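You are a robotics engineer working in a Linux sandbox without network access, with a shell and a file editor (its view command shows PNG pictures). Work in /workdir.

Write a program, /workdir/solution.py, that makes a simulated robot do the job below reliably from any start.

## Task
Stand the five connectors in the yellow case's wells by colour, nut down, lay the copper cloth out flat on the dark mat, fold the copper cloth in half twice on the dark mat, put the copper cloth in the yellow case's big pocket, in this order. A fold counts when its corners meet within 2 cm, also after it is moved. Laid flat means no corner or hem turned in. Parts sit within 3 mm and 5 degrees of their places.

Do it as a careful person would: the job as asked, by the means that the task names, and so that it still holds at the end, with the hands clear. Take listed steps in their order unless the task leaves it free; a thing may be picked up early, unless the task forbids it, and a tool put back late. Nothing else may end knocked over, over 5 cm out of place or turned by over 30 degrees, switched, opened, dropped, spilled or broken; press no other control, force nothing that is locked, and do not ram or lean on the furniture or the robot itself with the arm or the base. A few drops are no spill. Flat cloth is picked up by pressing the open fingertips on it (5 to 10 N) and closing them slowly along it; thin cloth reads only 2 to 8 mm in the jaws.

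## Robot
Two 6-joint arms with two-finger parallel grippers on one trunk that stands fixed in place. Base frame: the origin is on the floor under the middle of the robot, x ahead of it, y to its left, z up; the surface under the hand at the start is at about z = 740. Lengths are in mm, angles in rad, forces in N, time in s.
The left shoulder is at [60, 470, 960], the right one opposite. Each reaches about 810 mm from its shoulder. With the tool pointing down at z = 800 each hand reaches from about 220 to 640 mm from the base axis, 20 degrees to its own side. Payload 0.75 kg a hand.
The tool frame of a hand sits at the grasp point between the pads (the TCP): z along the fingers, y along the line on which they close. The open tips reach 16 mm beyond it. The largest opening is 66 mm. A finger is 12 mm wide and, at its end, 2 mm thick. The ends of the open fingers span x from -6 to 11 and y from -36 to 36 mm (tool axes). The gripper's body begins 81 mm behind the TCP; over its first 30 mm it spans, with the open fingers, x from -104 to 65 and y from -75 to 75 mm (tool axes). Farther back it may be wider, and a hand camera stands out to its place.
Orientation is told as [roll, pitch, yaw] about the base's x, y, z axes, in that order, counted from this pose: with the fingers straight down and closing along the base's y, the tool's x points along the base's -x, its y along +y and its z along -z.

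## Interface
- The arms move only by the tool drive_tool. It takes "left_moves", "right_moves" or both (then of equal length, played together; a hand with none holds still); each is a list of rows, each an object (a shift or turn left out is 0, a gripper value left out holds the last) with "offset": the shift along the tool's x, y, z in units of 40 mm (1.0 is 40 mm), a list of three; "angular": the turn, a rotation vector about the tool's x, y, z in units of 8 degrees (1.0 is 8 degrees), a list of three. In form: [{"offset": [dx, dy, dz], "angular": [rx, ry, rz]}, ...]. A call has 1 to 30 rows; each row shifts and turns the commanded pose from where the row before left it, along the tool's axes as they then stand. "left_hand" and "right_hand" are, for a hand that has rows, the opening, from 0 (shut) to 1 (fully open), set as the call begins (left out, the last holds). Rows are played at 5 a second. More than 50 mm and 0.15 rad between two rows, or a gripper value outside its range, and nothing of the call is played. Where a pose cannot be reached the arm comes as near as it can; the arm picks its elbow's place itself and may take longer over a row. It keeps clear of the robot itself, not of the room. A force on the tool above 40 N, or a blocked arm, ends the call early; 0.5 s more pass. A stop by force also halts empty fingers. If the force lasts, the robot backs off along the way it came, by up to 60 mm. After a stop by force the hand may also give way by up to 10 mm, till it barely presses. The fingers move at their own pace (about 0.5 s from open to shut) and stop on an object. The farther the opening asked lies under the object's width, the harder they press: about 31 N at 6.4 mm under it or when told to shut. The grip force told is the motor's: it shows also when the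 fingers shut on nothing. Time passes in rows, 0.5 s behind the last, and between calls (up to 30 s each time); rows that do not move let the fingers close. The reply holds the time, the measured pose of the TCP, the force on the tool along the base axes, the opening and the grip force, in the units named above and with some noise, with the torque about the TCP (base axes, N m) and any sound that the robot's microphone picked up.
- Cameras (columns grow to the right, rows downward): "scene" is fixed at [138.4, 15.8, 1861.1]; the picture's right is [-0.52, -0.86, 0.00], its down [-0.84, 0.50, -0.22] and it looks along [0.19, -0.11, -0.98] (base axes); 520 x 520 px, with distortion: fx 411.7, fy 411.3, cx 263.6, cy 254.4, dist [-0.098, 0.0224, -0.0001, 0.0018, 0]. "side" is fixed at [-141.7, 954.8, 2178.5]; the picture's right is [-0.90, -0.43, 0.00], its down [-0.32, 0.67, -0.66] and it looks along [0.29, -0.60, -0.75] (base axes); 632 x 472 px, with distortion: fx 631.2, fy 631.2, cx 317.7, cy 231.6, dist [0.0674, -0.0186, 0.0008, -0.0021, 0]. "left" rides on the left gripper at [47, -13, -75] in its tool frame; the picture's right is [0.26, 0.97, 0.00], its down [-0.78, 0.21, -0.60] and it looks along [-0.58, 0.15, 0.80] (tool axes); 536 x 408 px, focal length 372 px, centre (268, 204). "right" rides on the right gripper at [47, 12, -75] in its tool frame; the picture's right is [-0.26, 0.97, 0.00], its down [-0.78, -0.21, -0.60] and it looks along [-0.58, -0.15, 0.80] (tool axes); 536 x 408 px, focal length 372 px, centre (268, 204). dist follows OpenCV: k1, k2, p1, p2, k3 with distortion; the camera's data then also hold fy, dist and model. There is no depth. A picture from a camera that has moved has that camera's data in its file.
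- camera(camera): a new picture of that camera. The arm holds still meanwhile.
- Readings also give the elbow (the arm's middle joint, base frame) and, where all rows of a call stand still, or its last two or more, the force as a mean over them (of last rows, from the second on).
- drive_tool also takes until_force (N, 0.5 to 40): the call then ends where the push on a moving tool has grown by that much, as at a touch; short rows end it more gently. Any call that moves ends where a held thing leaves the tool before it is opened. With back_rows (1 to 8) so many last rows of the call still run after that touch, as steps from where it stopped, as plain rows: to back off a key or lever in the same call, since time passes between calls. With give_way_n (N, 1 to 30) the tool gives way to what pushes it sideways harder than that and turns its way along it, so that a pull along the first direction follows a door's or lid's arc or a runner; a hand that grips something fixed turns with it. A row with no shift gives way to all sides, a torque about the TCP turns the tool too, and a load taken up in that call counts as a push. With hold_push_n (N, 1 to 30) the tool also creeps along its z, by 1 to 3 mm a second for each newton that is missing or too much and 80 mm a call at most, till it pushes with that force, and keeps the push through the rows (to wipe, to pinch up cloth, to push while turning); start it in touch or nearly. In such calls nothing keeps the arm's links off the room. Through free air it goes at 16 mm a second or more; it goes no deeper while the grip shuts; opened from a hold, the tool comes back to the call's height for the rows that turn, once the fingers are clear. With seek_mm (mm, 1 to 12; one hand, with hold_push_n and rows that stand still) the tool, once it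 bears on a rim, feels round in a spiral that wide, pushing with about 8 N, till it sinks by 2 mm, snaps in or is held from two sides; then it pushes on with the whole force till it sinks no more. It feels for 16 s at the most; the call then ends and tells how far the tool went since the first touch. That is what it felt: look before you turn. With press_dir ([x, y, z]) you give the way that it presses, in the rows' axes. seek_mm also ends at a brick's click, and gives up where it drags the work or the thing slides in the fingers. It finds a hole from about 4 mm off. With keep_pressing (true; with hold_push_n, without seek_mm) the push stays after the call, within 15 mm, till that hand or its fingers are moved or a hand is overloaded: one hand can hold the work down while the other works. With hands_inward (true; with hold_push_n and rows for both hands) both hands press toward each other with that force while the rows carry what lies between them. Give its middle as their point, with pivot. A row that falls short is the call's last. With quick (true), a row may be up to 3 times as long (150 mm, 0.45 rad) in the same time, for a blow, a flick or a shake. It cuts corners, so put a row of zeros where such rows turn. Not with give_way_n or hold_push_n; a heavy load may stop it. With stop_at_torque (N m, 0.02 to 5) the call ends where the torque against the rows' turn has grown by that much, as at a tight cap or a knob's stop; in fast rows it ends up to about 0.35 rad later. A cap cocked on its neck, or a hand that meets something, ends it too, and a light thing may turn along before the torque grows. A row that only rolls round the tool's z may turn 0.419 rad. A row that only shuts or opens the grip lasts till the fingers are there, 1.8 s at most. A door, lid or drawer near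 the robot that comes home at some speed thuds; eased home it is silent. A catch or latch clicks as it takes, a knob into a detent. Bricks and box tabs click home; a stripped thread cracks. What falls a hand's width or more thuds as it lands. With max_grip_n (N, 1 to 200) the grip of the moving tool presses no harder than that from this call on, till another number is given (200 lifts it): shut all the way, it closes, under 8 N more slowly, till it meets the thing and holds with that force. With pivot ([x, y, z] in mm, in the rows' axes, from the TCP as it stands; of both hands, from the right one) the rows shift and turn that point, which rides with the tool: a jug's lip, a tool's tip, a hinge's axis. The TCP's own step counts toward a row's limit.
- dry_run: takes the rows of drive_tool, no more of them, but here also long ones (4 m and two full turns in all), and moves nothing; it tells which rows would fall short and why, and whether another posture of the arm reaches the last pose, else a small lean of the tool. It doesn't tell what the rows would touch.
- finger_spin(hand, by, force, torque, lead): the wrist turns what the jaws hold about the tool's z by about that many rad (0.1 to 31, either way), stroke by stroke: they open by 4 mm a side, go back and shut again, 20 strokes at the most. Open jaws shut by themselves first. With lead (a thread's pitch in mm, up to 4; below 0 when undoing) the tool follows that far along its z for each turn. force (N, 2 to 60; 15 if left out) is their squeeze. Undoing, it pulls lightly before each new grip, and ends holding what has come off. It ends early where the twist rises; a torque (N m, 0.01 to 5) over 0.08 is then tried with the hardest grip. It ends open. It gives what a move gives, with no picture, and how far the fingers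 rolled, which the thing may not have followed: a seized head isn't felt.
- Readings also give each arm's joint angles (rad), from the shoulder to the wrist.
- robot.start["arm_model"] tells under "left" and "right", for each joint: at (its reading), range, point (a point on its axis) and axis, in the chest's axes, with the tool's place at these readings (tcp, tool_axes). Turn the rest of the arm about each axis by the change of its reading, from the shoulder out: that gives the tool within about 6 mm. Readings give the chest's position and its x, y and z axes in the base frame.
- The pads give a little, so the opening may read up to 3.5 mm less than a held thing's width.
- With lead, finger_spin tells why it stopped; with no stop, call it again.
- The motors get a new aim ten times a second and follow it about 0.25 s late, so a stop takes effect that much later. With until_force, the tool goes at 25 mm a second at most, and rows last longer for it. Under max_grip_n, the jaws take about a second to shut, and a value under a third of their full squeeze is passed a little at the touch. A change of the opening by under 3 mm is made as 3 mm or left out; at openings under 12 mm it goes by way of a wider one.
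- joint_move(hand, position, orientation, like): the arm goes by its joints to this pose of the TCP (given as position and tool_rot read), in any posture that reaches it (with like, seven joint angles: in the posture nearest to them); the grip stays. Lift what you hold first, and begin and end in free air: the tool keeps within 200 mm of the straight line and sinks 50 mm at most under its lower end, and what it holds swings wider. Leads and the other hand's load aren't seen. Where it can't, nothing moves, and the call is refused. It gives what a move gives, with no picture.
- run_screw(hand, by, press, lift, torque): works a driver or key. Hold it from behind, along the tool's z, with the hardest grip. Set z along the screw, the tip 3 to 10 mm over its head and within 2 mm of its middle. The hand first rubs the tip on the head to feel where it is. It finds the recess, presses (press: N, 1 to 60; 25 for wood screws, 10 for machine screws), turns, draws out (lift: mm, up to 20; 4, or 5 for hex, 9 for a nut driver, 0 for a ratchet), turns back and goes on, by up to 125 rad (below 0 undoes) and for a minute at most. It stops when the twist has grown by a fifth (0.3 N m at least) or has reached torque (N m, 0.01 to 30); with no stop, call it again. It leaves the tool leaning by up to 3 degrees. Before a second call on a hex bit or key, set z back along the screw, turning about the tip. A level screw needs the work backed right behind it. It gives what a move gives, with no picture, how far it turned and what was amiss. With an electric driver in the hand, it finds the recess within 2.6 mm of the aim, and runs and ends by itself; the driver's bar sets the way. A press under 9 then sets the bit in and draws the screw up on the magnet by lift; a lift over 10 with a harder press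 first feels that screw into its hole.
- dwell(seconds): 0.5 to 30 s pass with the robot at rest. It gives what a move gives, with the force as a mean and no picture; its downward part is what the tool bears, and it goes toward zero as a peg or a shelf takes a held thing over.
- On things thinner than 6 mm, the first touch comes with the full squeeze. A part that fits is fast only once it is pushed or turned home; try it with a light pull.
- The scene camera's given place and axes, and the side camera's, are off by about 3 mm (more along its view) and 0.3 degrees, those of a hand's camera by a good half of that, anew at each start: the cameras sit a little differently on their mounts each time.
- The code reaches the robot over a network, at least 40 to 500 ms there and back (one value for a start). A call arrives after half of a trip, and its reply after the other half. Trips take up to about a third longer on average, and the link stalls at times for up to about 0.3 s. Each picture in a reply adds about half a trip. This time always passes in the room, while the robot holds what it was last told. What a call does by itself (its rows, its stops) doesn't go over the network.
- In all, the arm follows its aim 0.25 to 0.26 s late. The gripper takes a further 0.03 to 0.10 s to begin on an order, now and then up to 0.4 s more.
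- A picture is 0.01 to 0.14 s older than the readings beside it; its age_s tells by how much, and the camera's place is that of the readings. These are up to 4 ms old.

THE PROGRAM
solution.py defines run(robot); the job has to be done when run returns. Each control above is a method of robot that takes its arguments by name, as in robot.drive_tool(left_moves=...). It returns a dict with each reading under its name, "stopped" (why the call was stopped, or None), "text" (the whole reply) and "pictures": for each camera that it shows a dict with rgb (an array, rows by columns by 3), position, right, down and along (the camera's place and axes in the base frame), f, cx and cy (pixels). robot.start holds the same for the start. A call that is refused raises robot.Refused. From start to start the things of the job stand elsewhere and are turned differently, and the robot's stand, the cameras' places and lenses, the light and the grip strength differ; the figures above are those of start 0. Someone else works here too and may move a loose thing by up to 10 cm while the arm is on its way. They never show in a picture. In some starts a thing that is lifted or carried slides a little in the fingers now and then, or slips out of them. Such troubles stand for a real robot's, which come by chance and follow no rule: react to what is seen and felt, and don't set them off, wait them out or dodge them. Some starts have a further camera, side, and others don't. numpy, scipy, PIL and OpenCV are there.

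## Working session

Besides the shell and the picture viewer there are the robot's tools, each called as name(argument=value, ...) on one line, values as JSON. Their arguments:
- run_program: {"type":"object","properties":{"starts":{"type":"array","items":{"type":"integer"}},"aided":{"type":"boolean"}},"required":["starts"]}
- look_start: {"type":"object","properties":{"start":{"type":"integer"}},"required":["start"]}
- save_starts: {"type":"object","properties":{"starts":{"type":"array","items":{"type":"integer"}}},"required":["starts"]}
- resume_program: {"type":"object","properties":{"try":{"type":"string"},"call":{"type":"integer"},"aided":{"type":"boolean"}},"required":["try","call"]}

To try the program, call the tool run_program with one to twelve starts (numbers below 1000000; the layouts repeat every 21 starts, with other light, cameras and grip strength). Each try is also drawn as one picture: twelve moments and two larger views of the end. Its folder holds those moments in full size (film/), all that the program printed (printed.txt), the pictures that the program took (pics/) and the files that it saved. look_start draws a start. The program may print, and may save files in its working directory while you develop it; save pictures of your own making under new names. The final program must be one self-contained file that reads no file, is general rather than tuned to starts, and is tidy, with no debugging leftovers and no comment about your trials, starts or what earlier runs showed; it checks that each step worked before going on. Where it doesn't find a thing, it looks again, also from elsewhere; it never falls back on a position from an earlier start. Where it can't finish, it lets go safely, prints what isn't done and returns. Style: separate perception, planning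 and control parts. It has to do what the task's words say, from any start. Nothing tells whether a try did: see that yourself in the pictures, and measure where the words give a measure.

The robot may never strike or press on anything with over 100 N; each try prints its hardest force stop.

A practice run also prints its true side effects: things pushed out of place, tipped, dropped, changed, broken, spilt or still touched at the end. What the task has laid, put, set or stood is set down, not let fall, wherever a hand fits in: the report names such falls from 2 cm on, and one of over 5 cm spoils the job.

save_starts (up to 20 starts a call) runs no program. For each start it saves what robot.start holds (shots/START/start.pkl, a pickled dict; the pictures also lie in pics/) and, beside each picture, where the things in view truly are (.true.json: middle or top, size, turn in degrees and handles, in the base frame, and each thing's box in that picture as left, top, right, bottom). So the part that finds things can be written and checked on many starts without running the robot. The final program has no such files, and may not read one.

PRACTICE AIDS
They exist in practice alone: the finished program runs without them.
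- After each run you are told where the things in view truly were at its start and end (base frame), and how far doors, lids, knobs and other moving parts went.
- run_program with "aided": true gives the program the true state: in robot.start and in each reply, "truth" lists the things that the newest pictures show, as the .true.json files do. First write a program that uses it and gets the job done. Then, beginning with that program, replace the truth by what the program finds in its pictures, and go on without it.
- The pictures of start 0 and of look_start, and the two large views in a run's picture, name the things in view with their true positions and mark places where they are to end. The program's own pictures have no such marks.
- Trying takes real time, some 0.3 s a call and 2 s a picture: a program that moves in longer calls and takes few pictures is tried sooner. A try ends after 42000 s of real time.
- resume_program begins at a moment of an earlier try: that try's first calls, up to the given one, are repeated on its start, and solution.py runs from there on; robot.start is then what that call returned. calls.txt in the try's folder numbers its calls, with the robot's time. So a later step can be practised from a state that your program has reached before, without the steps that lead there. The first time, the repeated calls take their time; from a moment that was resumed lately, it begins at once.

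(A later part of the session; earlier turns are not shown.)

```bash
cd /workdir; cat src/10_geometry.py src/20_vision.py src/35_cloth.py
```

```text
"""Packs a range test kit: five connectors into their wells, then the copper cloth,
spread out and folded twice on the mat, into the big pocket.

Parts: geometry, perception, planning, control, and the job that ties them together.
Lengths are in mm, angles in rad. A pose is [x, y, z, yaw, lean_x, lean_y]: the place of
the TCP, the heading of the hand, and the way and angle by which the fingers lean.
"""
import itertools

import cv2
import numpy as np
from scipy import ndimage
from scipy.optimize import least_squares
from scipy.spatial.transform import Rotation

# ======================================================================================
# Geometry
# ======================================================================================

HANDS = ("left", "right")
UP = np.array([0.0, 0.0, 1.0])
FINGERS_DOWN = np.diag([-1.0, 1.0, -1.0])
TIP = 16.0
FINGER_HALF = 6.0
FULL_GAP = 66.0
DEG = np.pi / 180

TABLE_Z = 740.0
MAT_Z = 742.0
MAT_HALF = 205.0
CASE_HALF = np.array([145.0, 113.0])
CASE_RIM_Z = 774.0
POCKET_MIDDLE = np.array([30.5, 0.0])
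POCKET_HALF = np.array([111.5, 110.0])
POCKET_Z = 744.0
RING_Z = 772.7
RING_OUTER = 17.5
RING_INNER = 12.3
WELL_FLOOR_Z = 750.0
CLOTH_SIDE = 320.0
WELLS = {"green": (-113.1, -87.05), "white": (-113.1, -43.95), "blue": (-113.1, 3.1),
         "orange": (-113.1, 44.15), "red": (-113.1, 85.15)}
SQUARE = np.array([[-1.0, -1.0], [1.0, -1.0], [1.0, 1.0], [-1.0, 1.0]])


def norm(v):
    return np.linalg.norm(v, axis=-1)


def unit(v):
    v = np.asarray(v, float)
    return v / np.maximum(norm(v), 1e-9)[..., None]


def wrap(angle, period=2 * np.pi):
    return (angle + period / 2) % period - period / 2


def heading(v):
    return np.arctan2(v[1], v[0])


def way(angle):
    return np.array([np.cos(angle), np.sin(angle)])


def left_of(v):
    return np.stack([-v[..., 1], v[..., 0]], -1)


def mirrored(v, normal):
    return v - 2 * (v @ normal) * normal


def turned(v, angle):
    return np.cos(angle) * v + np.sin(angle) * left_of(v)


def at_height(xy, z):
    xy = np.asarray(xy, float)[..., :2]
    return np.concatenate([xy, np.broadcast_to(z, xy.shape[:-1])[..., None]], -1)


def placed(place, points):
    """Points of a thing that stands at place = [x, y, yaw], in the base frame."""
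    c, s = way(place[2])
    out = np.array(points, float)
    out[..., :2] = out[..., :2] @ np.array([[c, s], [-s, c]]) + place[:2]
    return out


def unplaced(place, points):
    c, s = way(place[2])
    return (np.asarray(points, float)[..., :2] - place[:2]) @ np.array([[c, -s], [s, c]])


def turn(rotvec):
    return cv2.Rodrigues(np.asarray(rotvec, float))[0]


def rotvec_of(matrix):
    return Rotation.from_matrix(matrix).as_rotvec()


def frame(rotation, origin):
    out = np.eye(4)
    out[:3, :3], out[:3, 3] = rotation, origin
    return out


def twist(x):
    return frame(turn(x[:3]), x[3:6])


def moved(transform, points):
    return np.asarray(points, float) @ transform[:3, :3].T + transform[:3, 3]


def pose(xy, z, yaw=0.0, lean=(0.0, 0.0)):
    return np.array([xy[0], xy[1], z, yaw, lean[0], lean[1]], float)


def raised(p, dz):
    return p + np.array([0, 0, dz, 0, 0, 0])


def frame_of(p):
    return frame(turn([p[5], -p[4], 0.0]) @ turn(p[3] * UP) @ FINGERS_DOWN, p[:3])


def pose_of(transform, near_yaw):
    fingers = transform[:3, 2]
    lean = unit(fingers[:2]) * np.arccos(np.clip(-fingers[2], -1, 1))
    upright = turn([-lean[1], lean[0], 0.0]) @ transform[:3, :3]
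    yaw = near_yaw + wrap(heading(-upright[:2, 0]) - near_yaw)
    return pose(transform[:2, 3], transform[2, 3], yaw, lean)


def backed(p, distance):
    """The pose drawn back along its fingers."""
    return np.r_[p[:3] - distance * frame_of(p)[:3, 2], p[3:]]


def by_tips(p):
    """The pose that puts the fingertips, not the TCP, at the place of p."""
    return backed(p, TIP)


def support_z(xy, mat, case):
    """The height of what a small thing would rest on there."""
    on_case = unplaced(case, xy)
    if (np.abs(on_case - POCKET_MIDDLE) < POCKET_HALF).all():
        return POCKET_Z
    if (np.abs(on_case) < CASE_HALF).all():
        return RING_Z
    return MAT_Z if (np.abs(unplaced(mat, xy)) < MAT_HALF).all() else TABLE_Z


def most_lean_ahead(tips, yaw):
    """How far the fingers may lean along x there before the gripper nears the robot's plate."""
    return (tips[0] - 244 - 13 * abs(np.sin(yaw)) + 0.6 * max(0.0, tips[2] - 765)) / 103


class Setback(Exception):
    """A step did not work out; the job looks again and decides how to go on."""


class Arm:
    """Kinematics of one arm, and the errors by which it differs from its readings.

    errors: six joint offsets, a shift of the shoulder, a twist of the camera on its mount.
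    """

    JOINTS = [0, 1, 3, 4, 5, 6]
    ERROR_SPREAD = np.array([0.03, 0.02, 0.02, 0.06, 0.04, 0.06, 8, 8, 6,
                             0.004, 0.004, 0.004, 2, 2, 2])

    def __init__(self, model, chest):
        def pick(key):
            return np.array(model[key], float)[self.JOINTS]

        self.zero, self.limits = pick("at"), pick("range")
        self.axes, self.points = unit(pick("axis")), pick("point") + chest
        axes = Rotation.from_matrix(np.array(model["tool_axes"]).T).as_matrix()
        self.tool = frame(axes, np.array(model["tcp"]) + chest)
        self.shoulder = self.points[1]
        self.hand_length = norm(self.points[4] - self.tool[:3, 3])
        self.span = norm(self.points[2] - self.points[1]) + norm(self.points[4] - self.points[2])
        self.roll_sign = np.sign(self.axes[5] @ self.tool[:3, 2])
        self.errors = np.zeros(15)

    def chain(self, q):
        """Tool frame at the joint angles q, and the joints' axes and points there."""
        rotation, shift = np.eye(3), np.zeros(3)
        axes, points = np.empty((6, 3)), np.empty((6, 3))
        for j in range(6):
            axes[j], points[j] = rotation @ self.axes[j], rotation @ self.points[j] + shift
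            rotation = rotation @ turn(self.axes[j] * (q[j] - self.zero[j]))
            shift = points[j] - rotation @ self.points[j]
        return frame(rotation, shift) @ self.tool, axes, points

    def correction(self, q, errors=None):
        """Takes a frame on the hand from where it is read to where it truly is."""
        errors = self.errors if errors is None else errors
        out = self.chain(q + errors[:6])[0] @ np.linalg.inv(self.chain(q)[0])
        out[:3, 3] += errors[6:9]
        return out

    def true_camera(self, q, read_frame, errors=None):
        errors = self.errors if errors is None else errors
        return self.correction(q, errors) @ read_frame @ twist(errors[9:])

    def bearing(self, xy):
        return heading(np.asarray(xy)[:2] - self.shoulder[:2])

    def joints_for(self, p, margin=0.06):
        """Joint readings at which the tool truly has the pose p; None if out of reach."""
        goal = frame_of(p)
        goal[:3, 3] -= self.errors[6:9]
        wrist = goal[:3, 3] - self.hand_length * goal[:3, 2]
        if norm(wrist - self.shoulder) > self.span - 40 * margin - 1:
            return None
        bearing = self.bearing(wrist)
        q = np.array([bearing * self.axes[0, 2], 0.1, 1.7, 0.0, 1.2,
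                      wrap(bearing - p[3]) * self.roll_sign])
        for _ in range(40):
            now, axes, points = self.chain(q)
            miss = np.r_[(goal[:3, 3] - now[:3, 3]) / 300, rotvec_of(goal[:3, :3] @ now[:3, :3].T)]
            if norm(miss) < 2e-4:
                q = q - self.errors[:6]
                inside = (q > self.limits[:, 0] + margin) & (q < self.limits[:, 1] - margin)
                return q if inside.all() and q[4] > 0.12 else None
            jacobian = np.vstack([np.cross(axes, now[:3, 3] - points).T / 300, axes.T])
            step = np.linalg.solve(jacobian.T @ jacobian + 1e-5 * np.eye(6), jacobian.T @ miss)
            q = q + step * min(1.0, 0.5 / np.abs(step).max())
        return None

    def slack(self, p):
        """How much farther the arm could stretch in that pose."""
        return self.span - norm(moved(frame_of(p), -self.hand_length * UP) - self.errors[6:9] - self.shoulder)

    def takes(self, p):
        """Whether the arm has the pose with room to spare, and keeps off the robot's own plate."""
        tips = moved(frame_of(p), TIP * UP)
        return self.slack(p) > 14 and p[4] <= most_lean_ahead(tips, p[3]) + 1e-6 and self.joints_for(p) is not None

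    def reaching(self, xy, z, yaw, lean=(0.0, 0.0)):
        """A pose with the fingertips there, as near to that yaw and lean as the arm allows."""
        bearing = self.bearing(xy)
        for share in (1.0, 0.8, 0.5, 0.0):
            facing = bearing + share * (yaw - bearing)
            for more in np.arange(0, 1.35, 0.03):
                leaning = share * np.asarray(lean) + more * way(bearing)
                leaning[0] = min(leaning[0], most_lean_ahead(at_height(xy, z), facing))
                p = by_tips(pose(xy, z, facing, leaning))
                if self.takes(p):
                    return p
                if self.slack(p) > 110:
                    break
        raise Setback("a place is out of reach")


# ======================================================================================
# Perception: pictures, colours and the landmarks (mat and case)
# ======================================================================================

SLATE, WOOD, YELLOW, RED, ORANGE, BLUE, GREEN, COPPER, WHITE, DARK, UNSEEN = range(11)
SLATE_CHROMA = (-0.10, -0.10)
# What the labels look like, as log(red / green) and log(green / blue).
SAMPLES = [(SLATE, SLATE_CHROMA), (WOOD, (0.27, 0.42)), (COPPER, (0.50, 0.48)),
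           (YELLOW, (0.24, 1.25)), (YELLOW, (0.22, 1.9)), (RED, (1.30, 0.05)), (RED, (1.35, 0.6)),
           (ORANGE, (0.78, 0.95)), (ORANGE, (0.8, 1.4)), (ORANGE, (0.85, 2.0)),
           (BLUE, (-0.70, -0.70)), (BLUE, (-0.35, -0.62)), (GREEN, (-0.95, 0.55)), (GREEN, (-0.6, 1.0))]
LEAST_CONTRAST = 0.15
COLOUR = {"green": GREEN, "white": WHITE, "blue": BLUE, "orange": ORANGE, "red": RED}


def any_of(*labels):
    return sum(1 << k for k in labels)


def none_of(*labels):
    return any_of(*range(UNSEEN)) & ~any_of(*labels)


class View:
    """A picture with its camera. tone is the colour cast and the mat's brightness in it."""

    def __init__(self, picture, tone=None):
        self.rgb = picture["rgb"].astype(np.float32)
        self.logs = np.log(cv2.GaussianBlur(self.rgb, (0, 0), 0.7) + 4)
        self.focal = np.array([picture["f"], picture.get("fy", picture["f"])])
        self.centre = np.array([picture["cx"], picture["cy"]]) - 0.5
        self.lens = np.array(picture.get("dist", np.zeros(5)), float)
        axes = np.array([picture["right"], picture["down"], picture["along"]]).T
        self.read_frame = frame(Rotation.from_matrix(axes).as_matrix(), picture["position"])
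        self.frame = self.read_frame
        self.joints = self.tool = None
        self.set_tone((0.0, 0.0, 65.0) if tone is None else tone)

    def set_tone(self, tone):
        self.tone = tone
        logs = self.logs
        self.chroma = logs[..., :2] - logs[..., 1:] - np.float32(tone[:2])
        self.light = (np.exp(logs.max(-1)) - 4) / np.float32(tone[2])
        a, b = self.chroma[..., 0], self.chroma[..., 1]
        nearest = np.argmin([(a - p) ** 2 + (b - q) ** 2 for _, (p, q) in SAMPLES], 0)
        labels = np.array([label for label, _ in SAMPLES], np.uint8)[nearest]
        labels[(labels == SLATE) & (self.light > 1.6)] = WHITE
        labels[self.light < np.where(np.isin(labels, (RED, BLUE, GREEN)), 0.35, 0.56)] = DARK
        self.labels = labels

    @property
    def eye(self):
        return self.frame[:3, 3]

    def project(self, points, camera=None):
        camera = self.frame if camera is None else camera
        local = (np.asarray(points, float) - camera[:3, 3]) @ camera[:3, :3]
        flat = np.clip(local[..., :2] / np.maximum(local[..., 2:], 1e-3), -3, 3)
        if self.lens.any():
            k1, k2, p1, p2, k3 = self.lens
            x, y = flat[..., 0], flat[..., 1]
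            r = np.minimum(x * x + y * y, 1.2)
            gain = 1 + r * (k1 + r * (k2 + r * k3))
            flat = np.stack([x * gain + 2 * p1 * x * y + p2 * (r + 2 * x * x),
                             y * gain + 2 * p2 * x * y + p1 * (r + 2 * y * y)], -1)
        return flat * self.focal + self.centre

    def rays(self, pixels):
        flat = (np.asarray(pixels, float) - self.centre) / self.focal
        if self.lens.any() and flat.size:
            flat = cv2.undistortPoints(flat.reshape(-1, 1, 2), np.eye(3), self.lens).reshape(flat.shape)
        return at_height(flat, 1.0) @ self.frame[:3, :3].T

    def on_plane(self, pixels, z):
        rays = self.rays(pixels)
        return self.eye + rays * ((z - self.eye[2]) / np.minimum(rays[..., 2:], -1e-3))

    def pick(self, image, pixels, outside):
        """Values of an image of this view at the nearest pixels."""
        rows, columns = image.shape[:2]
        x, y = np.rint(pixels[..., 0]).astype(int), np.rint(pixels[..., 1]).astype(int)
        values = image[np.clip(y, 0, rows - 1), np.clip(x, 0, columns - 1)]
        values[(x < 0) | (x >= columns) | (y < 0) | (y >= rows)] = outside
        return values

    def shows(self, pixels, label_sets):
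        return (label_sets >> self.pick(self.labels, pixels, UNSEEN).astype(int)) & 1 > 0

    def contrast(self, pixels, others):
        return norm(self.pick(self.logs, pixels, 0) - self.pick(self.logs, others, 0))

    def sample(self, image, pixels):
        return cv2.remap(image, pixels.astype(np.float32), None, cv2.INTER_LINEAR,
                         borderMode=cv2.BORDER_REPLICATE)

    def tone_on(self, mat):
        """Colour cast and brightness as the mat shows them; None if too little of it shows."""
        grid = np.mgrid[-170:171:10, -170:171:10].reshape(2, -1).T
        pixels = self.project(at_height(placed(mat, grid), MAT_Z))
        pixels = pixels[self.shows(pixels, any_of(SLATE))]
        if len(pixels) < 150:
            return None
        cast = np.median(self.pick(self.chroma, pixels, 0), 0) - SLATE_CHROMA + self.tone[:2]
        return (*cast, np.percentile(self.pick(self.light, pixels, 0), 65) * self.tone[2])


class Outline:
    """Points on edges, with the ways outward and along, and the colours on either side."""

    def __init__(self, points, outward, along, inside, outside, rim=False):
        self.points, self.outward, self.along = points, outward, along
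        self.inside, self.outside, self.rim = (np.broadcast_to(part, len(points))
                                               for part in (inside, outside, rim))

    @staticmethod
    def level(points, outward, *sides):
        return Outline(points, at_height(outward, 0.0), at_height(left_of(outward), 0.0), *sides)

    @staticmethod
    def box(half, z, count, *sides):
        along = np.linspace(0.04, 0.96, count)[:, None]
        corners = SQUARE * half
< truncated lines 385-526 >
...re cells on the table, for maps seen from above."""

    def __init__(self, low, high, cell):
        self.low, self.cell = np.array(low, float), cell
        xs, ys = (np.arange(a, b, cell) for a, b in zip(low, high))
        self.xy = np.stack(np.meshgrid(xs, ys), -1)
        self.shape = self.xy.shape[:2]

    def to_cells(self, xy):
        return (np.asarray(xy, float)[..., :2] - self.low) / self.cell

    def to_xy(self, cells):
        return np.asarray(cells, float) * self.cell + self.low

    def holds(self, xy):
        cells = self.to_cells(xy)
        return ((cells >= 0) & (cells <= np.array(self.shape[::-1]) - 1)).all(-1)

    def labels(self, view, z):
        return view.pick(view.labels, view.project(at_height(self.xy, z)), UNSEEN)


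BENCH = Plan((100, -850), (900, 750), 5.0)


def best_place(layers, yaws):
    """Where a pattern fits the bench best. Each layer is (map, points, weight)."""
    best, best_score, radius = None, -np.inf, 70
    for yaw in yaws:
        score = np.zeros(BENCH.shape, np.float32)
        for image, points, weight in layers:
            cells = np.rint(placed(np.r_[0, 0, yaw], points) / BENCH.cell).astype(int) + radius
            kernel = np.zeros((2 * radius + 1,) * 2, np.float32)
            np.add.at(kernel, (cells[:, 1], cells[:, 0]), weight / len(points))
            score += cv2.filter2D(image.astype(np.float32), -1, kernel, borderType=cv2.BORDER_CONSTANT)
        if score.max() > best_score:
            best, best_score = np.r_[BENCH.xy.reshape(-1, 2)[score.argmax()], yaw], score.max()
    return best, best_score


def filled_box(half, middle=(0, 0)):
    return np.mgrid[-half[0]:half[0]:5, -half[1]:half[1]:5].reshape(2, -1).T + 2.5 + middle


def refine_place(view, outline, place, reaches=(6, 4, 2.5)):
    fit = fit_outline(view, lambda x: (outline.at(x), view.frame), place,
                      np.array([20, 20, 0.1]), reaches)
    return fit and fit[0]


def find_mat(view):
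    labels = BENCH.labels(view, MAT_Z)
    border = Outline.box(MAT_HALF + 8, MAT_Z, 80, 0, 0).points[:, :2]
    inner = filled_box((MAT_HALF, MAT_HALF))
    place, score = best_place([(labels == SLATE, inner, 1.0), (labels == WOOD, inner, -3.0),
                               (labels == WOOD, border, 1.0)], np.arange(-45, 45, 3) * DEG)
    return refine_place(view, MAT_OUTLINE, place) if score > 0.8 else None


def find_case(view):
    labels = BENCH.labels(view, RING_Z)
    layers = [(labels == YELLOW, filled_box(POCKET_HALF, POCKET_MIDDLE), 1.0),
              (labels == WOOD, filled_box(CASE_HALF), -2.0),
              (labels == YELLOW, filled_box((25, 105), (-113, 0)), -0.5)]
    for name, middle in WELLS.items():
        ring = Outline.circle(middle, 15, 0, 16, 0, 0).points[:, :2]
        layers.append((labels == COLOUR[name], ring, 0.15))
    place, score = best_place(layers, np.arange(-180, 180, 6) * DEG)
    return refine_place(view, CASE_OUTLINE, place) if score > 0.5 else None


def case_near(view, guess):
    """The case's place from a close look at its wells; None if it isn't near the guess."""
    shift, _ = CASE_OUTLINE.at(guess).best_shift(view, 12, 1.5)
    fit = fit_outline(view, lambda x: (CASE_OUTLINE.at(x), view.frame), guess + shift,
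                      np.array([20, 20, 0.03]), (10, 5, 3))
    if fit and (CASE_OUTLINE.at(fit[0]).agreeing(view) & ~CASE_OUTLINE.rim).sum() >= 16:
        return fit[0]
    return None


class Survey:
    """Fits the arms' errors, the scene camera's and the landmarks' places to all pictures."""

    def __init__(self, arms, mat, case):
        self.arms, self.mat, self.case = arms, mat, case
        self.scene_twist = np.zeros(6)
        self.records = []

    def outline(self, mat=None, case=None):
        return (MAT_OUTLINE.at(self.mat if mat is None else mat)
                + CASE_OUTLINE.at(self.case if case is None else case))

    def add(self, camera, view, doubt):
        matches = match_landmarks(view, self.outline(), doubt)
        if matches:
            self.records.append((camera, view, matches))
        return bool(matches)

    def solve(self):
        spread = np.r_[Arm.ERROR_SPREAD, Arm.ERROR_SPREAD, 0.005, 0.005, 0.005, 3, 3, 6,
                       [300, 300, 1] * 2]
        prior = np.r_[np.zeros(36), self.mat, self.case]
        now = np.r_[self.arms["left"].errors, self.arms["right"].errors, self.scene_twist,
                    self.mat, self.case]
        own = {"left": np.arange(15), "right": np.arange(15, 30), "scene": np.arange(30, 36)}

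        def misses(record, x):
            camera, view, (found, pixels, normals) = record
            if camera == "scene":
                where = view.read_frame @ twist(x[own[camera]])
            else:
                where = self.arms[camera].true_camera(view.joints, view.read_frame, x[own[camera]])
            points = np.vstack([placed(x[36:39], MAT_OUTLINE.points), placed(x[39:], CASE_OUTLINE.points)])
            return ((view.project(points[found], where) - pixels) * normals).sum(1)

        for slack in (8.0, 3.0, 1.0, 1.0):
            normal, gradient = np.eye(42), (now - prior) / spread
            for record in self.records:
                miss = misses(record, now)
                free = np.r_[own[record[0]], 36:42]
                jacobian = np.zeros((len(miss), 42))
                for k in free:
                    jacobian[:, k] = (misses(record, now + 1e-4 * spread * np.eye(42)[k]) - miss) / 1e-4
                weights = 0.2 / (1 + (miss / slack) ** 2)
                normal += jacobian.T @ (weights[:, None] * jacobian)
                gradient += jacobian.T @ (weights * miss)
            now = now - spread * np.linalg.solve(normal, gradient)
        self.arms["left"].errors, self.arms["right"].errors = now[:15], now[15:30]
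        self.scene_twist, self.mat, self.case = now[30:36], now[36:39], now[39:]
        return [float(np.median(np.abs(misses(record, now)))) for record in self.records]


# ======================================================================================
# Perception: the cloth
# ======================================================================================

TABLE = Plan((150, -660), (740, 640), 1.5)


class Tip:
    """A pointed place on the cloth's outline. flaw is how far it is from a flat, square corner (mm)."""

    def __init__(self, xy, outward, angle=np.pi / 2, flaw=0.0):
        self.xy, self.outward, self.angle, self.flaw = np.asarray(xy, float), unit(outward), angle, flaw


def copper_map(view, grid, z):
    """Where on a grid of points at that height the picture shows copper cloth."""
    pixels = view.project(at_height(grid, z))
    chroma = view.sample(view.chroma, pixels)
    redness = chroma[..., 0] - 0.45 * chroma[..., 1]
    seen = view.shows(pixels, none_of(DARK, RED, YELLOW))
    slate = ndimage.maximum_filter(view.labels == SLATE, 7)
    mask = seen & (redness > np.where(view.pick(slate, pixels, False), 0.14, 0.17))
    return cv2.morphologyEx(mask.astype(np.uint8), cv2.MORPH_OPEN, np.ones((3, 3)))


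class Shape:
    """The cloth's outline from above, as points STEP mm apart, anticlockwise."""

    STEP = 2.0

    def __init__(self, contour):
        if cv2.contourArea(contour.astype(np.float32), True) < 0:
            contour = contour[::-1]
        contour = ndimage.gaussian_filter1d(contour, 1.2, axis=0, mode="wrap")
        closed = np.vstack([contour, contour[:1]])
        run = np.r_[0, np.cumsum(norm(np.diff(closed, axis=0)))]
        stations = np.arange(0, run[-1], self.STEP)
        self.points = np.stack([np.interp(stations, run, closed[:, k]) for k in (0, 1)], 1)
        moments = cv2.moments(self.points.astype(np.float32))
        self.share = moments["m00"] / CLOTH_SIDE ** 2
        self.middle = np.array([moments["m10"], moments["m01"]]) / moments["m00"]

    @staticmethod
    def seen_in(view):
        """The largest patch of cloth on the table, or None."""
        contours, _ = cv2.findContours(copper_map(view, TABLE.xy, MAT_Z + 2), cv2.RETR_EXTERNAL, cv2.CHAIN_APPROX_NONE)
        largest = max(contours, key=cv2.contourArea, default=None)
        if largest is None or cv2.contourArea(largest) * TABLE.cell ** 2 < 0.05 * CLOTH_SIDE ** 2:
            return None
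        return Shape(TABLE.to_xy(largest[:, 0]))

    def stretch(self, index, first, last):
        """The points from first to last mm along the outline from a point."""
        steps = np.arange(round(first / self.STEP), round(last / self.STEP) + 1)
        return self.points[(index + steps) % len(self.points)]

    def tip_at(self, index, leg=40):
        legs = [self.stretch(index, -leg, -8)[::-1], self.stretch(index, 8, leg)]
        ways = [unit(part[-4:].mean(0) - part[:4].mean(0)) for part in legs]
        bends = [np.abs((part - part.mean(0)) @ left_of(along)).max() for part, along in zip(legs, ways)]
        angle = wrap(heading(ways[0]) - heading(ways[1]) - np.pi) + np.pi
        normals = left_of(np.array(ways))
        point = self.points[index]
        offsets = [(part.mean(0) - point) @ normal for part, normal in zip(legs, normals)]
        blunt = norm(np.linalg.lstsq(normals, offsets, rcond=0.1)[0])
        flaw = sum(bends) + max(0.0, blunt - 3) + 20 * abs(angle - np.pi / 2)
        outward = unit(point - self.stretch(index, -24, 24).mean(0))
        return Tip(point + 2.5 * outward, outward, angle, flaw)

    def tips(self):
        """All pointed places, the most like a corner first."""
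        before, after = (np.roll(self.points, k, 0) for k in (8, -8))
        bulge = ((self.points - before) * -left_of(unit(after - before))).sum(1)
        peaks = (bulge == ndimage.maximum_filter1d(bulge, 15, mode="wrap")) & (bulge > 4)
        return sorted((self.tip_at(index) for index in np.flatnonzero(peaks)), key=lambda tip: tip.flaw)

    def farthest(self, direction):
        return self.tip_at(int((self.points @ direction).argmax()))

    def ends(self):
        """The two tips that lie farthest apart."""
        apart = norm(self.points[:, None] - self.points[None])
        return [self.tip_at(index) for index in np.unravel_index(apart.argmax(), apart.shape)]

    def apex(self, ends):
        """The tip farthest from the line through the ends, and how far that is."""
        across = left_of(unit(ends[0].xy - ends[1].xy))
        heights = (self.points - ends[0].xy) @ across
        index = np.abs(heights).argmax()
        return self.tip_at(int(index)), abs(heights[index])

    def box(self):
        """The corners of the tightest rectangle round it, anticlockwise."""
        corners = cv2.boxPoints(cv2.minAreaRect(self.points.astype(np.float32))).astype(float)
        return corners[np.argsort(heading((corners - corners.mean(0)).T))]

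    def corners(self):
        """The tips toward the rectangle's corners."""
        box = self.box()
        return [self.farthest(unit(box[k] - box[k - 1]) + unit(box[k] - box[k - 3])) for k in range(4)]

    def frame(self):
        """Where the outer lines of its four sides meet, anticlockwise from the near right."""
        box = self.box()
        normals, offsets = [], []
        for a, b in zip(np.roll(box, 1, 0), box):
            along = unit(b - a)
            run, depth = (self.points - a) @ along, (self.points - a) @ left_of(along)
            near = (depth < 45) & (np.abs(run / norm(b - a) - 0.5) < 0.38)
            run, depth, line = run[near], depth[near], np.zeros(2)
            for slack in (20, 10, 5, 3, 3) * int(near.sum() > 10):
                miss = depth - np.polyval(line, run)
                line = np.polyfit(run, depth, 1, w=1 / np.hypot(1, np.maximum(miss, -0.3 * miss) * 2 / slack))
            normals.append(left_of(along) - line[0] * along)
            offsets.append(normals[-1] @ a + line[1])
        return np.array([np.linalg.solve([normals[k], normals[k - 3]], [offsets[k], offsets[k - 3]]) for k in range(4)])

    def beyond(self, xy):
        """How far a point lies outside the outline (below 0: inside)."""
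        return -cv2.pointPolygonTest(self.points.astype(np.float32), (float(xy[0]), float(xy[1])), True)

    def dents(self, least):
        """Places where the outline falls short of its frame by more than that, the deepest first."""
        corners = self.frame()
        border = np.vstack([np.linspace(a, b, 40, endpoint=False) for a, b in zip(corners, np.roll(corners, -1, 0))])
        depths = np.array([self.beyond(xy) for xy in border])
        dents = []
        for k in np.argsort(-depths):
            if depths[k] > least and all(norm(border[k] - dent.xy) > 65 for dent in dents):
                inner = self.points[norm(self.points - border[k]) < depths[k] + 2].mean(0)
                dents.append(Tip(inner, border[k] - inner, flaw=depths[k]))
        return dents


def corner_tips(corners):
    """The tips of a four-sided frame."""
    return [Tip(corners[k], unit(corners[k] - corners[k - 1]) + unit(corners[k] - corners[k - 3])) for k in range(4)]


def side_lengths(corners):
    return norm(np.roll(corners, -1, 0) - corners)


def tip_near(view, tip, z, slack):
    """The tip as a hand's camera shows it from close by; None if it isn't within slack."""
    plan = Plan(tip.xy - 25 - slack, tip.xy + 25 + slack, 0.75)
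    offsets = plan.xy[copper_map(view, plan.xy, z) > 0] - tip.xy
    along, across = offsets @ tip.outward, offsets @ left_of(tip.outward)
    near = (np.abs(across) < 16) & (along > -10 - slack)
    if near.sum() < 40:
        return None
    reach = along[near] - 0.15 * np.abs(across[near])
    offset = offsets[near][reach > reach.max() - 0.8].mean(0)
    return Tip(tip.xy + offset, tip.outward, tip.angle, tip.flaw) if norm(offset) < slack else None


def hem_offset(view, start, along, outward, z, slack):
    """How far outward of the line from start a hem shows, 12 to 50 mm along it; None if it doesn't."""
    depths = np.arange(-slack, slack + 9, 0.5)
    grid = start + np.arange(12, 50.0)[:, None, None] * along + depths[:, None] * outward
    copper = copper_map(view, grid, z) > 0
    ground = view.shows(view.project(at_height(grid, z)), any_of(SLATE, WOOD, YELLOW)) & ~copper
    edges = []
    for cloth, free in zip(copper, ground):
        ends = [k for k in np.flatnonzero(cloth[:-18] & ~cloth[1:-17]) if not cloth[k + 1:k + 18].any()]
        edges += [depths[k] for k in ends[:1] if free[k + 10:k + 18].sum() > 4]
    return np.median(edges) if len(edges) >= 8 else None


def corner_near(view, tip, z, slack):
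    """A square corner where its hems meet, whether or not its tip is raised; None if they don't show."""
    normals = [unit(tip.outward + side * left_of(tip.outward)) for side in (1, -1)]
    xy = tip.xy
    for reach in (slack, 10):
        offsets = [hem_offset(view, xy, -normals[1 - k], normals[k], z, reach) for k in (0, 1)]
        xy = xy + sum(offset * normal for offset, normal in zip(offsets, normals) if offset is not None)
    return None if None in offsets else Tip(xy, tip.outward)
```

```bash
cd /workdir; cat src/40_planning.py src/50_control.py src/60_survey.py
```

```text
# ======================================================================================
# Planning
# ======================================================================================

def finger_room(p, gap, posts):
    """The least distance from the fingers, which widen upward, to posts [x, y, top, radius]."""
    rise = posts[:, 2] - (p[2] - TIP)
    posts, rise = posts[rise > -3], np.maximum(rise[rise > -3], 0)
    x, y = np.abs(unplaced(p[[0, 1, 3]], posts)).T
    beside = np.maximum(x - 10 - 0.3 * rise, 0)
    behind = np.maximum(np.maximum(y - gap / 2 - 3 - 0.22 * rise, gap / 2 - y), 0)
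    return np.min(np.hypot(beside, behind) - posts[:, 3], initial=100.0)


def roomy_pose(arm, xy, z, gap, posts, liked_yaw):
    """The upright pose there that leaves the fingers most room among the posts."""
    poses = [pose(xy, z, yaw) for yaw in arm.bearing(xy) + np.arange(-100, 101, 5) * DEG]
    poses.sort(key=lambda p: 2 * abs(p[3] - liked_yaw) - min(finger_room(p, gap, posts), 16))
    for p in poses:
        if all(arm.joints_for(raised(p, dz)) is not None for dz in (0, 100)):
            return p
    return None


def pinch_pose(arm, tip, z, depth, tilt=0.0, bias=0.0, liked_lean=0.0):
    """Fingers that close on the tip's outward line, depth mm inside it, the outer one lower by tilt.

    Both fingertips have to bear, so the hand may only lean across that line, on which it then
    sets their lower edges. Where that is not enough to reach, the line is turned.
    bias tells which of two opposite yaws is wanted.
    """
    xy = tip.xy - depth * tip.outward
    bearing = arm.bearing(xy)
    swing = bias + wrap(heading(tip.outward) + np.pi / 2 - bearing - bias, np.pi)
    for share in np.arange(1, -0.01, -0.05):
        yaw = bearing + share * swing
        closing = left_of(way(yaw)) * np.sign(left_of(way(yaw)) @ tip.outward)
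        for lean in sorted(np.arange(-0.36, 0.63, 0.03), key=lambda lean: abs(lean - liked_lean)):
            edge = FINGER_HALF * np.clip(lean / 0.1, -1, 1)
            p = by_tips(pose(xy + edge * way(yaw), z + edge * np.sin(lean), yaw, lean * way(yaw) - tilt * closing))
            if arm.takes(p) and arm.joints_for(raised(p, 55)) is not None:
                return p
    return None


def pinch_cost(arm, tip):
    """How awkward the tip is for this arm, in rad of leaning and turning."""
    p = pinch_pose(arm, tip, MAT_Z, 11)
    if p is None:
        return np.inf
    return norm(p[4:]) + 2 * abs(way(p[3]) @ tip.outward)


def share_out(arms, tips):
    """Gives two tips to the hands. Returns how awkward that is, and which hand takes which."""
    spots = dict(zip(HANDS, sorted(tips, key=lambda tip: -tip.xy[1])))
    across = unit(spots["left"].xy - spots["right"].xy)[1]
    return sum(pinch_cost(arms[hand], spots[hand]) for hand in HANDS) + 1 - across, spots


def turns_over(spots, shape):
    """Whether cloth that is lifted by these tips and drawn toward the robot lands on its other face."""
    return left_of(spots["left"].xy - spots["right"].xy) @ (shape.middle - spots["right"].xy) > 0


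def best_edge(arms, pairs, shape):
    """Of pairs of neighbouring corners, the one to lay the cloth by. Turning it over undoes curls."""
    def cost(pair):
        awkward, spots = share_out(arms, pair)
        return 10 * awkward + pair[0].flaw + pair[1].flaw - 10 * turns_over(spots, shape)

    return share_out(arms, min(pairs, key=cost))[1]


def best_tip(arm, shape):
    """The tip of a heap that looks most like a free corner; None if the arm reaches none."""
    costs = {tip: tip.flaw + 8 * pinch_cost(arm, tip) + 0.1 * tip.xy[0] for tip in shape.tips()[:6]}
    return min((tip for tip in costs if np.isfinite(costs[tip])), key=costs.get, default=None)


def cloth_place(mat):
    """Where the middle of the flat cloth should be: on the mat, and in good reach of both hands."""
    return np.array([np.clip(441, mat[0] - 35, mat[0] + 25), np.clip(-25, mat[1] - 32, mat[1] + 32)])


def is_square(shape):
    """Whether all of the cloth lies open, but for its corners."""
    return shape.share > 0.94 and side_lengths(shape.frame()).min() > CLOTH_SIDE - 16


def lies_ready(shape, mat):
    """Whether the open cloth lies on the mat, straight and in reach."""
    corners = shape.frame()
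    askew = heading(corners[1] + corners[2] - corners[0] - corners[3])
    return (np.abs(unplaced(mat, corners)).max() < MAT_HALF + 2 and abs(askew) < 10 * DEG
            and norm(shape.middle - cloth_place(mat)) < 35 and corners[:, 0].min() > 262)


# ======================================================================================
# Control: the robot's calls, in true poses
# ======================================================================================

OUT_OF_REACH = "out of reach"


class Rig:
    """Moves the hands and takes pictures, with the arms' errors taken out."""

    MAX_ROWS = 30

    def __init__(self, robot):
        self.robot = robot
        self.readings = {key: value for key, value in robot.start.items() if key != "pictures"}
        chest = np.array(self.readings["chest position"])
        self.arms = {hand: Arm(self.readings["arm_model"][hand], chest) for hand in HANDS}
        self.aims = {hand: self.read_frame(hand) for hand in HANDS}
        self.tones = {}
        self.scene_twist = np.zeros(6)

    def call(self, control, **arguments):
        reply = getattr(self.robot, control)(**arguments)
        self.readings.update({key: value for key, value in reply.items() if key != "pictures"})
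        return reply

    def joints(self, hand):
        return np.array(self.readings[hand + "_joint angles"])[Arm.JOINTS]

    def read_frame(self, hand):
        rotation = Rotation.from_euler("xyz", self.readings[hand + "_tool_rot"]).as_matrix()
        return frame(rotation @ FINGERS_DOWN, self.readings[hand + "_position"])

    def tool(self, hand):
        return self.arms[hand].correction(self.joints(hand)) @ self.read_frame(hand)

    def pose(self, hand):
        tool = self.tool(hand)
        return pose_of(tool, self.arms[hand].bearing(tool[:3, 3]) - self.joints(hand)[5] * self.arms[hand].roll_sign)

    def lag(self, hand):
        """The twist from where the hand was told to be to where it is."""
        step = np.linalg.inv(self.aims[hand]) @ self.read_frame(hand)
        return np.r_[rotvec_of(step[:3, :3]), step[:3, 3]]

    def gap(self, hand):
        return self.readings[hand + "_finger_gap"]

    def force(self, hand):
        return np.array(self.readings[hand + "_wrist_force"])

    def look(self, camera):
        view = View(self.call("camera", camera=camera)["pictures"][camera], self.tones.get(camera))
        if camera in HANDS:
            view.joints, view.tool, view.gap = self.joints(camera), self.tool(camera), self.gap(camera)
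            view.frame = self.arms[camera].true_camera(view.joints, view.read_frame)
        else:
            view.frame = view.read_frame @ twist(self.scene_twist)
        return view

    def rows(self, hand, poses, start, longest=1.0):
        """Rows that lead from the read frame start through the true poses."""
        arm, q, rows = self.arms[hand], self.joints(hand), []
        for p in poses:
            solved = arm.joints_for(p, 0.0)
            q = q if solved is None else solved
            goal = np.linalg.inv(arm.correction(q)) @ frame_of(p)
            step = np.linalg.inv(start) @ goal
            shift, rotvec = step[:3, 3], rotvec_of(step[:3, :3])
            shift = shift * min(1.0, longest * 49 / max(norm(shift), 1e-9))
            rotvec = rotvec * min(1.0, longest * 0.148 / max(norm(rotvec), 1e-9))
            rows.append(np.r_[rotvec, shift])
            start = start @ twist(rows[-1])
        return rows

    @staticmethod
    def moves(rows):
        return {hand + "_moves": [{"offset": (s[3:] / 40).tolist(), "angular": (s[:3] / (8 * DEG)).tolist()}
                                  for s in steps] for hand, steps in rows.items()}

    def drive(self, rows, gaps=None, **options):
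        """Plays rows (hand: list of twists in the tool's axes). Gives why it stopped, or None."""
        count = len(next(iter(rows.values())))
        for first in range(0, count, self.MAX_ROWS):
            part = {hand: steps[first:first + self.MAX_ROWS] for hand, steps in rows.items()}
            arguments = self.moves(part)
            if first == 0:
                arguments.update({hand + "_hand": float(gap / FULL_GAP) for hand, gap in (gaps or {}).items()})
            reply = self.call("drive_tool", **arguments, **options)
            stopped = reply["stopped"] or (OUT_OF_REACH if OUT_OF_REACH in reply["text"] else None)
            for hand, steps in part.items():
                for step in steps:
                    self.aims[hand] = self.aims[hand] @ twist(step)
                if stopped or "hold_push_n" in options or norm(self.lag(hand)[3:]) > 25:
                    self.aims[hand] = self.read_frame(hand)
            if stopped:
                return stopped
        return None

    def glide(self, paths, pace=35.0, gaps=None, rest=0, heed=0.2, **options):
        """Leads the hands through their poses (hand: list of poses), pace mm a row.

        heed: the share of the joints' present lag that the way makes up for.
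        """
        paths = {hand: [self.pose(hand), *path] for hand, path in paths.items()}
        legs = {hand: list(zip(path, path[1:])) for hand, path in paths.items()}
        poses = {hand: [] for hand in paths}
        for leg in zip(*legs.values()):
            count = max(max(norm(b[:3] - a[:3]) / pace, norm(b[3:] - a[3:]) / min(0.125, pace / 150))
                        for a, b in leg)
            count = max(1, int(np.ceil(count - 0.2)))
            for hand, (a, b) in zip(paths, leg):
                poses[hand] += [a + (b - a) * (k + 1) / count for k in range(count)]
        for hand in paths:
            self.aims[hand] = self.aims[hand] @ twist(heed * self.lag(hand))
        rows = {hand: self.rows(hand, poses[hand], self.aims[hand]) + [np.zeros(6)] * rest
                for hand in paths}
        return self.drive(rows, gaps, **options)

    def settle(self, goals, **options):
        """A short step to the goals (hand: pose) that makes up for the joints' present lag."""
        if self.glide({hand: [goal] for hand, goal in goals.items()}, pace=5, heed=0.75, **options):
            raise Setback("the way is blocked")

    def descend(self, goals, heights, offset=raised, **options):
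        """Comes down on the goals step by step. The joints keep turning one way, so their lag is steady."""
        for height in heights:
            self.settle({hand: offset(goal, height) for hand, goal in goals.items()}, **options)

    def still(self, hands, count, gaps=None, **options):
        return self.drive({hand: [np.zeros(6)] * count for hand in hands}, gaps, **options)


# ======================================================================================
# The job
# ======================================================================================

PARK = {"left": pose((170, 690), 1020, 0.6), "right": pose((170, -690), 1020, -0.6)}

# Places from which the hands look at the landmarks: offset, height, yaw, lean (degrees).
SURVEY_VIEWS = {
    "right": [("case", (-170, 0), 1030, 0, (0, 0)), ("case", (-120, 0), 880, 0, (0, 0)),
              ("case", (-100, 60), 900, -55, (0, 0)), ("case", (-60, -20), 960, 10, (-22, 0)),
              ("case", (-110, -70), 900, 65, (0, 0)), ("mat", (-130, -200), 1000, 45, (0, 0)),
              ("mat", (-110, -60), 900, 130, (10, 15)), ("mat", (-60, -70), 940, 55, (12, 16)),
              ("mat", (60, -120), 890, -40, (20, 15))],
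    "left": [("mat", (-160, 140), 1030, -40, (0, 0)), ("mat", (-100, 200), 900, 0, (0, 0)),
             ("mat", (60, 170), 870, 5, (22, -12)), ("mat", (-60, 50), 950, -80, (10, -20)),
             ("mat", (-120, -30), 890, -90, (12, -30)), ("mat", (-110, 130), 890, -140, (0, 0)),
             ("mat", (-130, 150), 880, 100, (0, 0))],
}


class Job:
    def __init__(self, robot):
        self.rig = Rig(robot)
        self.mat = self.case = None
        self.touch = np.array([2.0, 2.0])

    def park(self, *hands):
        rig = self.rig
        paths = {}
        for hand in hands:
            now = rig.pose(hand)
            if norm(now[:3] - PARK[hand][:3]) > 40:
                clear = now if now[2] > 900 else rig.arms[hand].reaching(now[:2], 890, now[3], now[4:])
                paths[hand] = [clear, PARK[hand]]
        if paths:
            rig.glide(paths, pace=45)

    def find_landmarks(self):
        """Finds the mat and the case again, with the hands out of the scene camera's way."""
        self.park(*HANDS)
        scene = self.rig.look("scene")
        mat, case = find_mat(scene), find_case(scene)
        if mat is not None and norm(mat[:2] - self.mat[:2]) > 4:
            self.mat = mat
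        if case is not None:
            self.case = case
        return scene

    def survey(self):
        """Finds the mat and the case, and measures each arm's errors against them."""
        rig = self.rig
        self.park(*HANDS)
        scene = rig.look("scene")
        self.mat = find_mat(scene)
        rig.tones["scene"] = scene.tone_on(self.mat)
        scene.set_tone(rig.tones["scene"])
        self.case = find_case(scene)
        survey = Survey(rig.arms, self.mat, self.case)
        survey.add("scene", scene, 0.9 * DEG)
        for hand in HANDS:
            for count, (landmark, offset, z, yaw, lean) in enumerate(SURVEY_VIEWS[hand]):
                goal = pose(getattr(survey, landmark)[:2] + offset, z, yaw * DEG, np.array(lean) * DEG)
                if rig.arms[hand].joints_for(goal) is None:
                    print("unreachable", hand, count)
                    continue
                rig.glide({hand: [goal]}, pace=45, rest=1)
                view = rig.look(hand)
                tone = None if hand in rig.tones else view.tone_on(survey.mat)
                if tone:
                    rig.tones[hand] = tone
                    view.set_tone(tone)
                if survey.add(hand, view, (9 if count == 0 else 2.7) * DEG):
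                    survey.solve()
            self.park(hand)
        self.mat, self.case, rig.scene_twist = survey.mat, survey.case, survey.scene_twist
```

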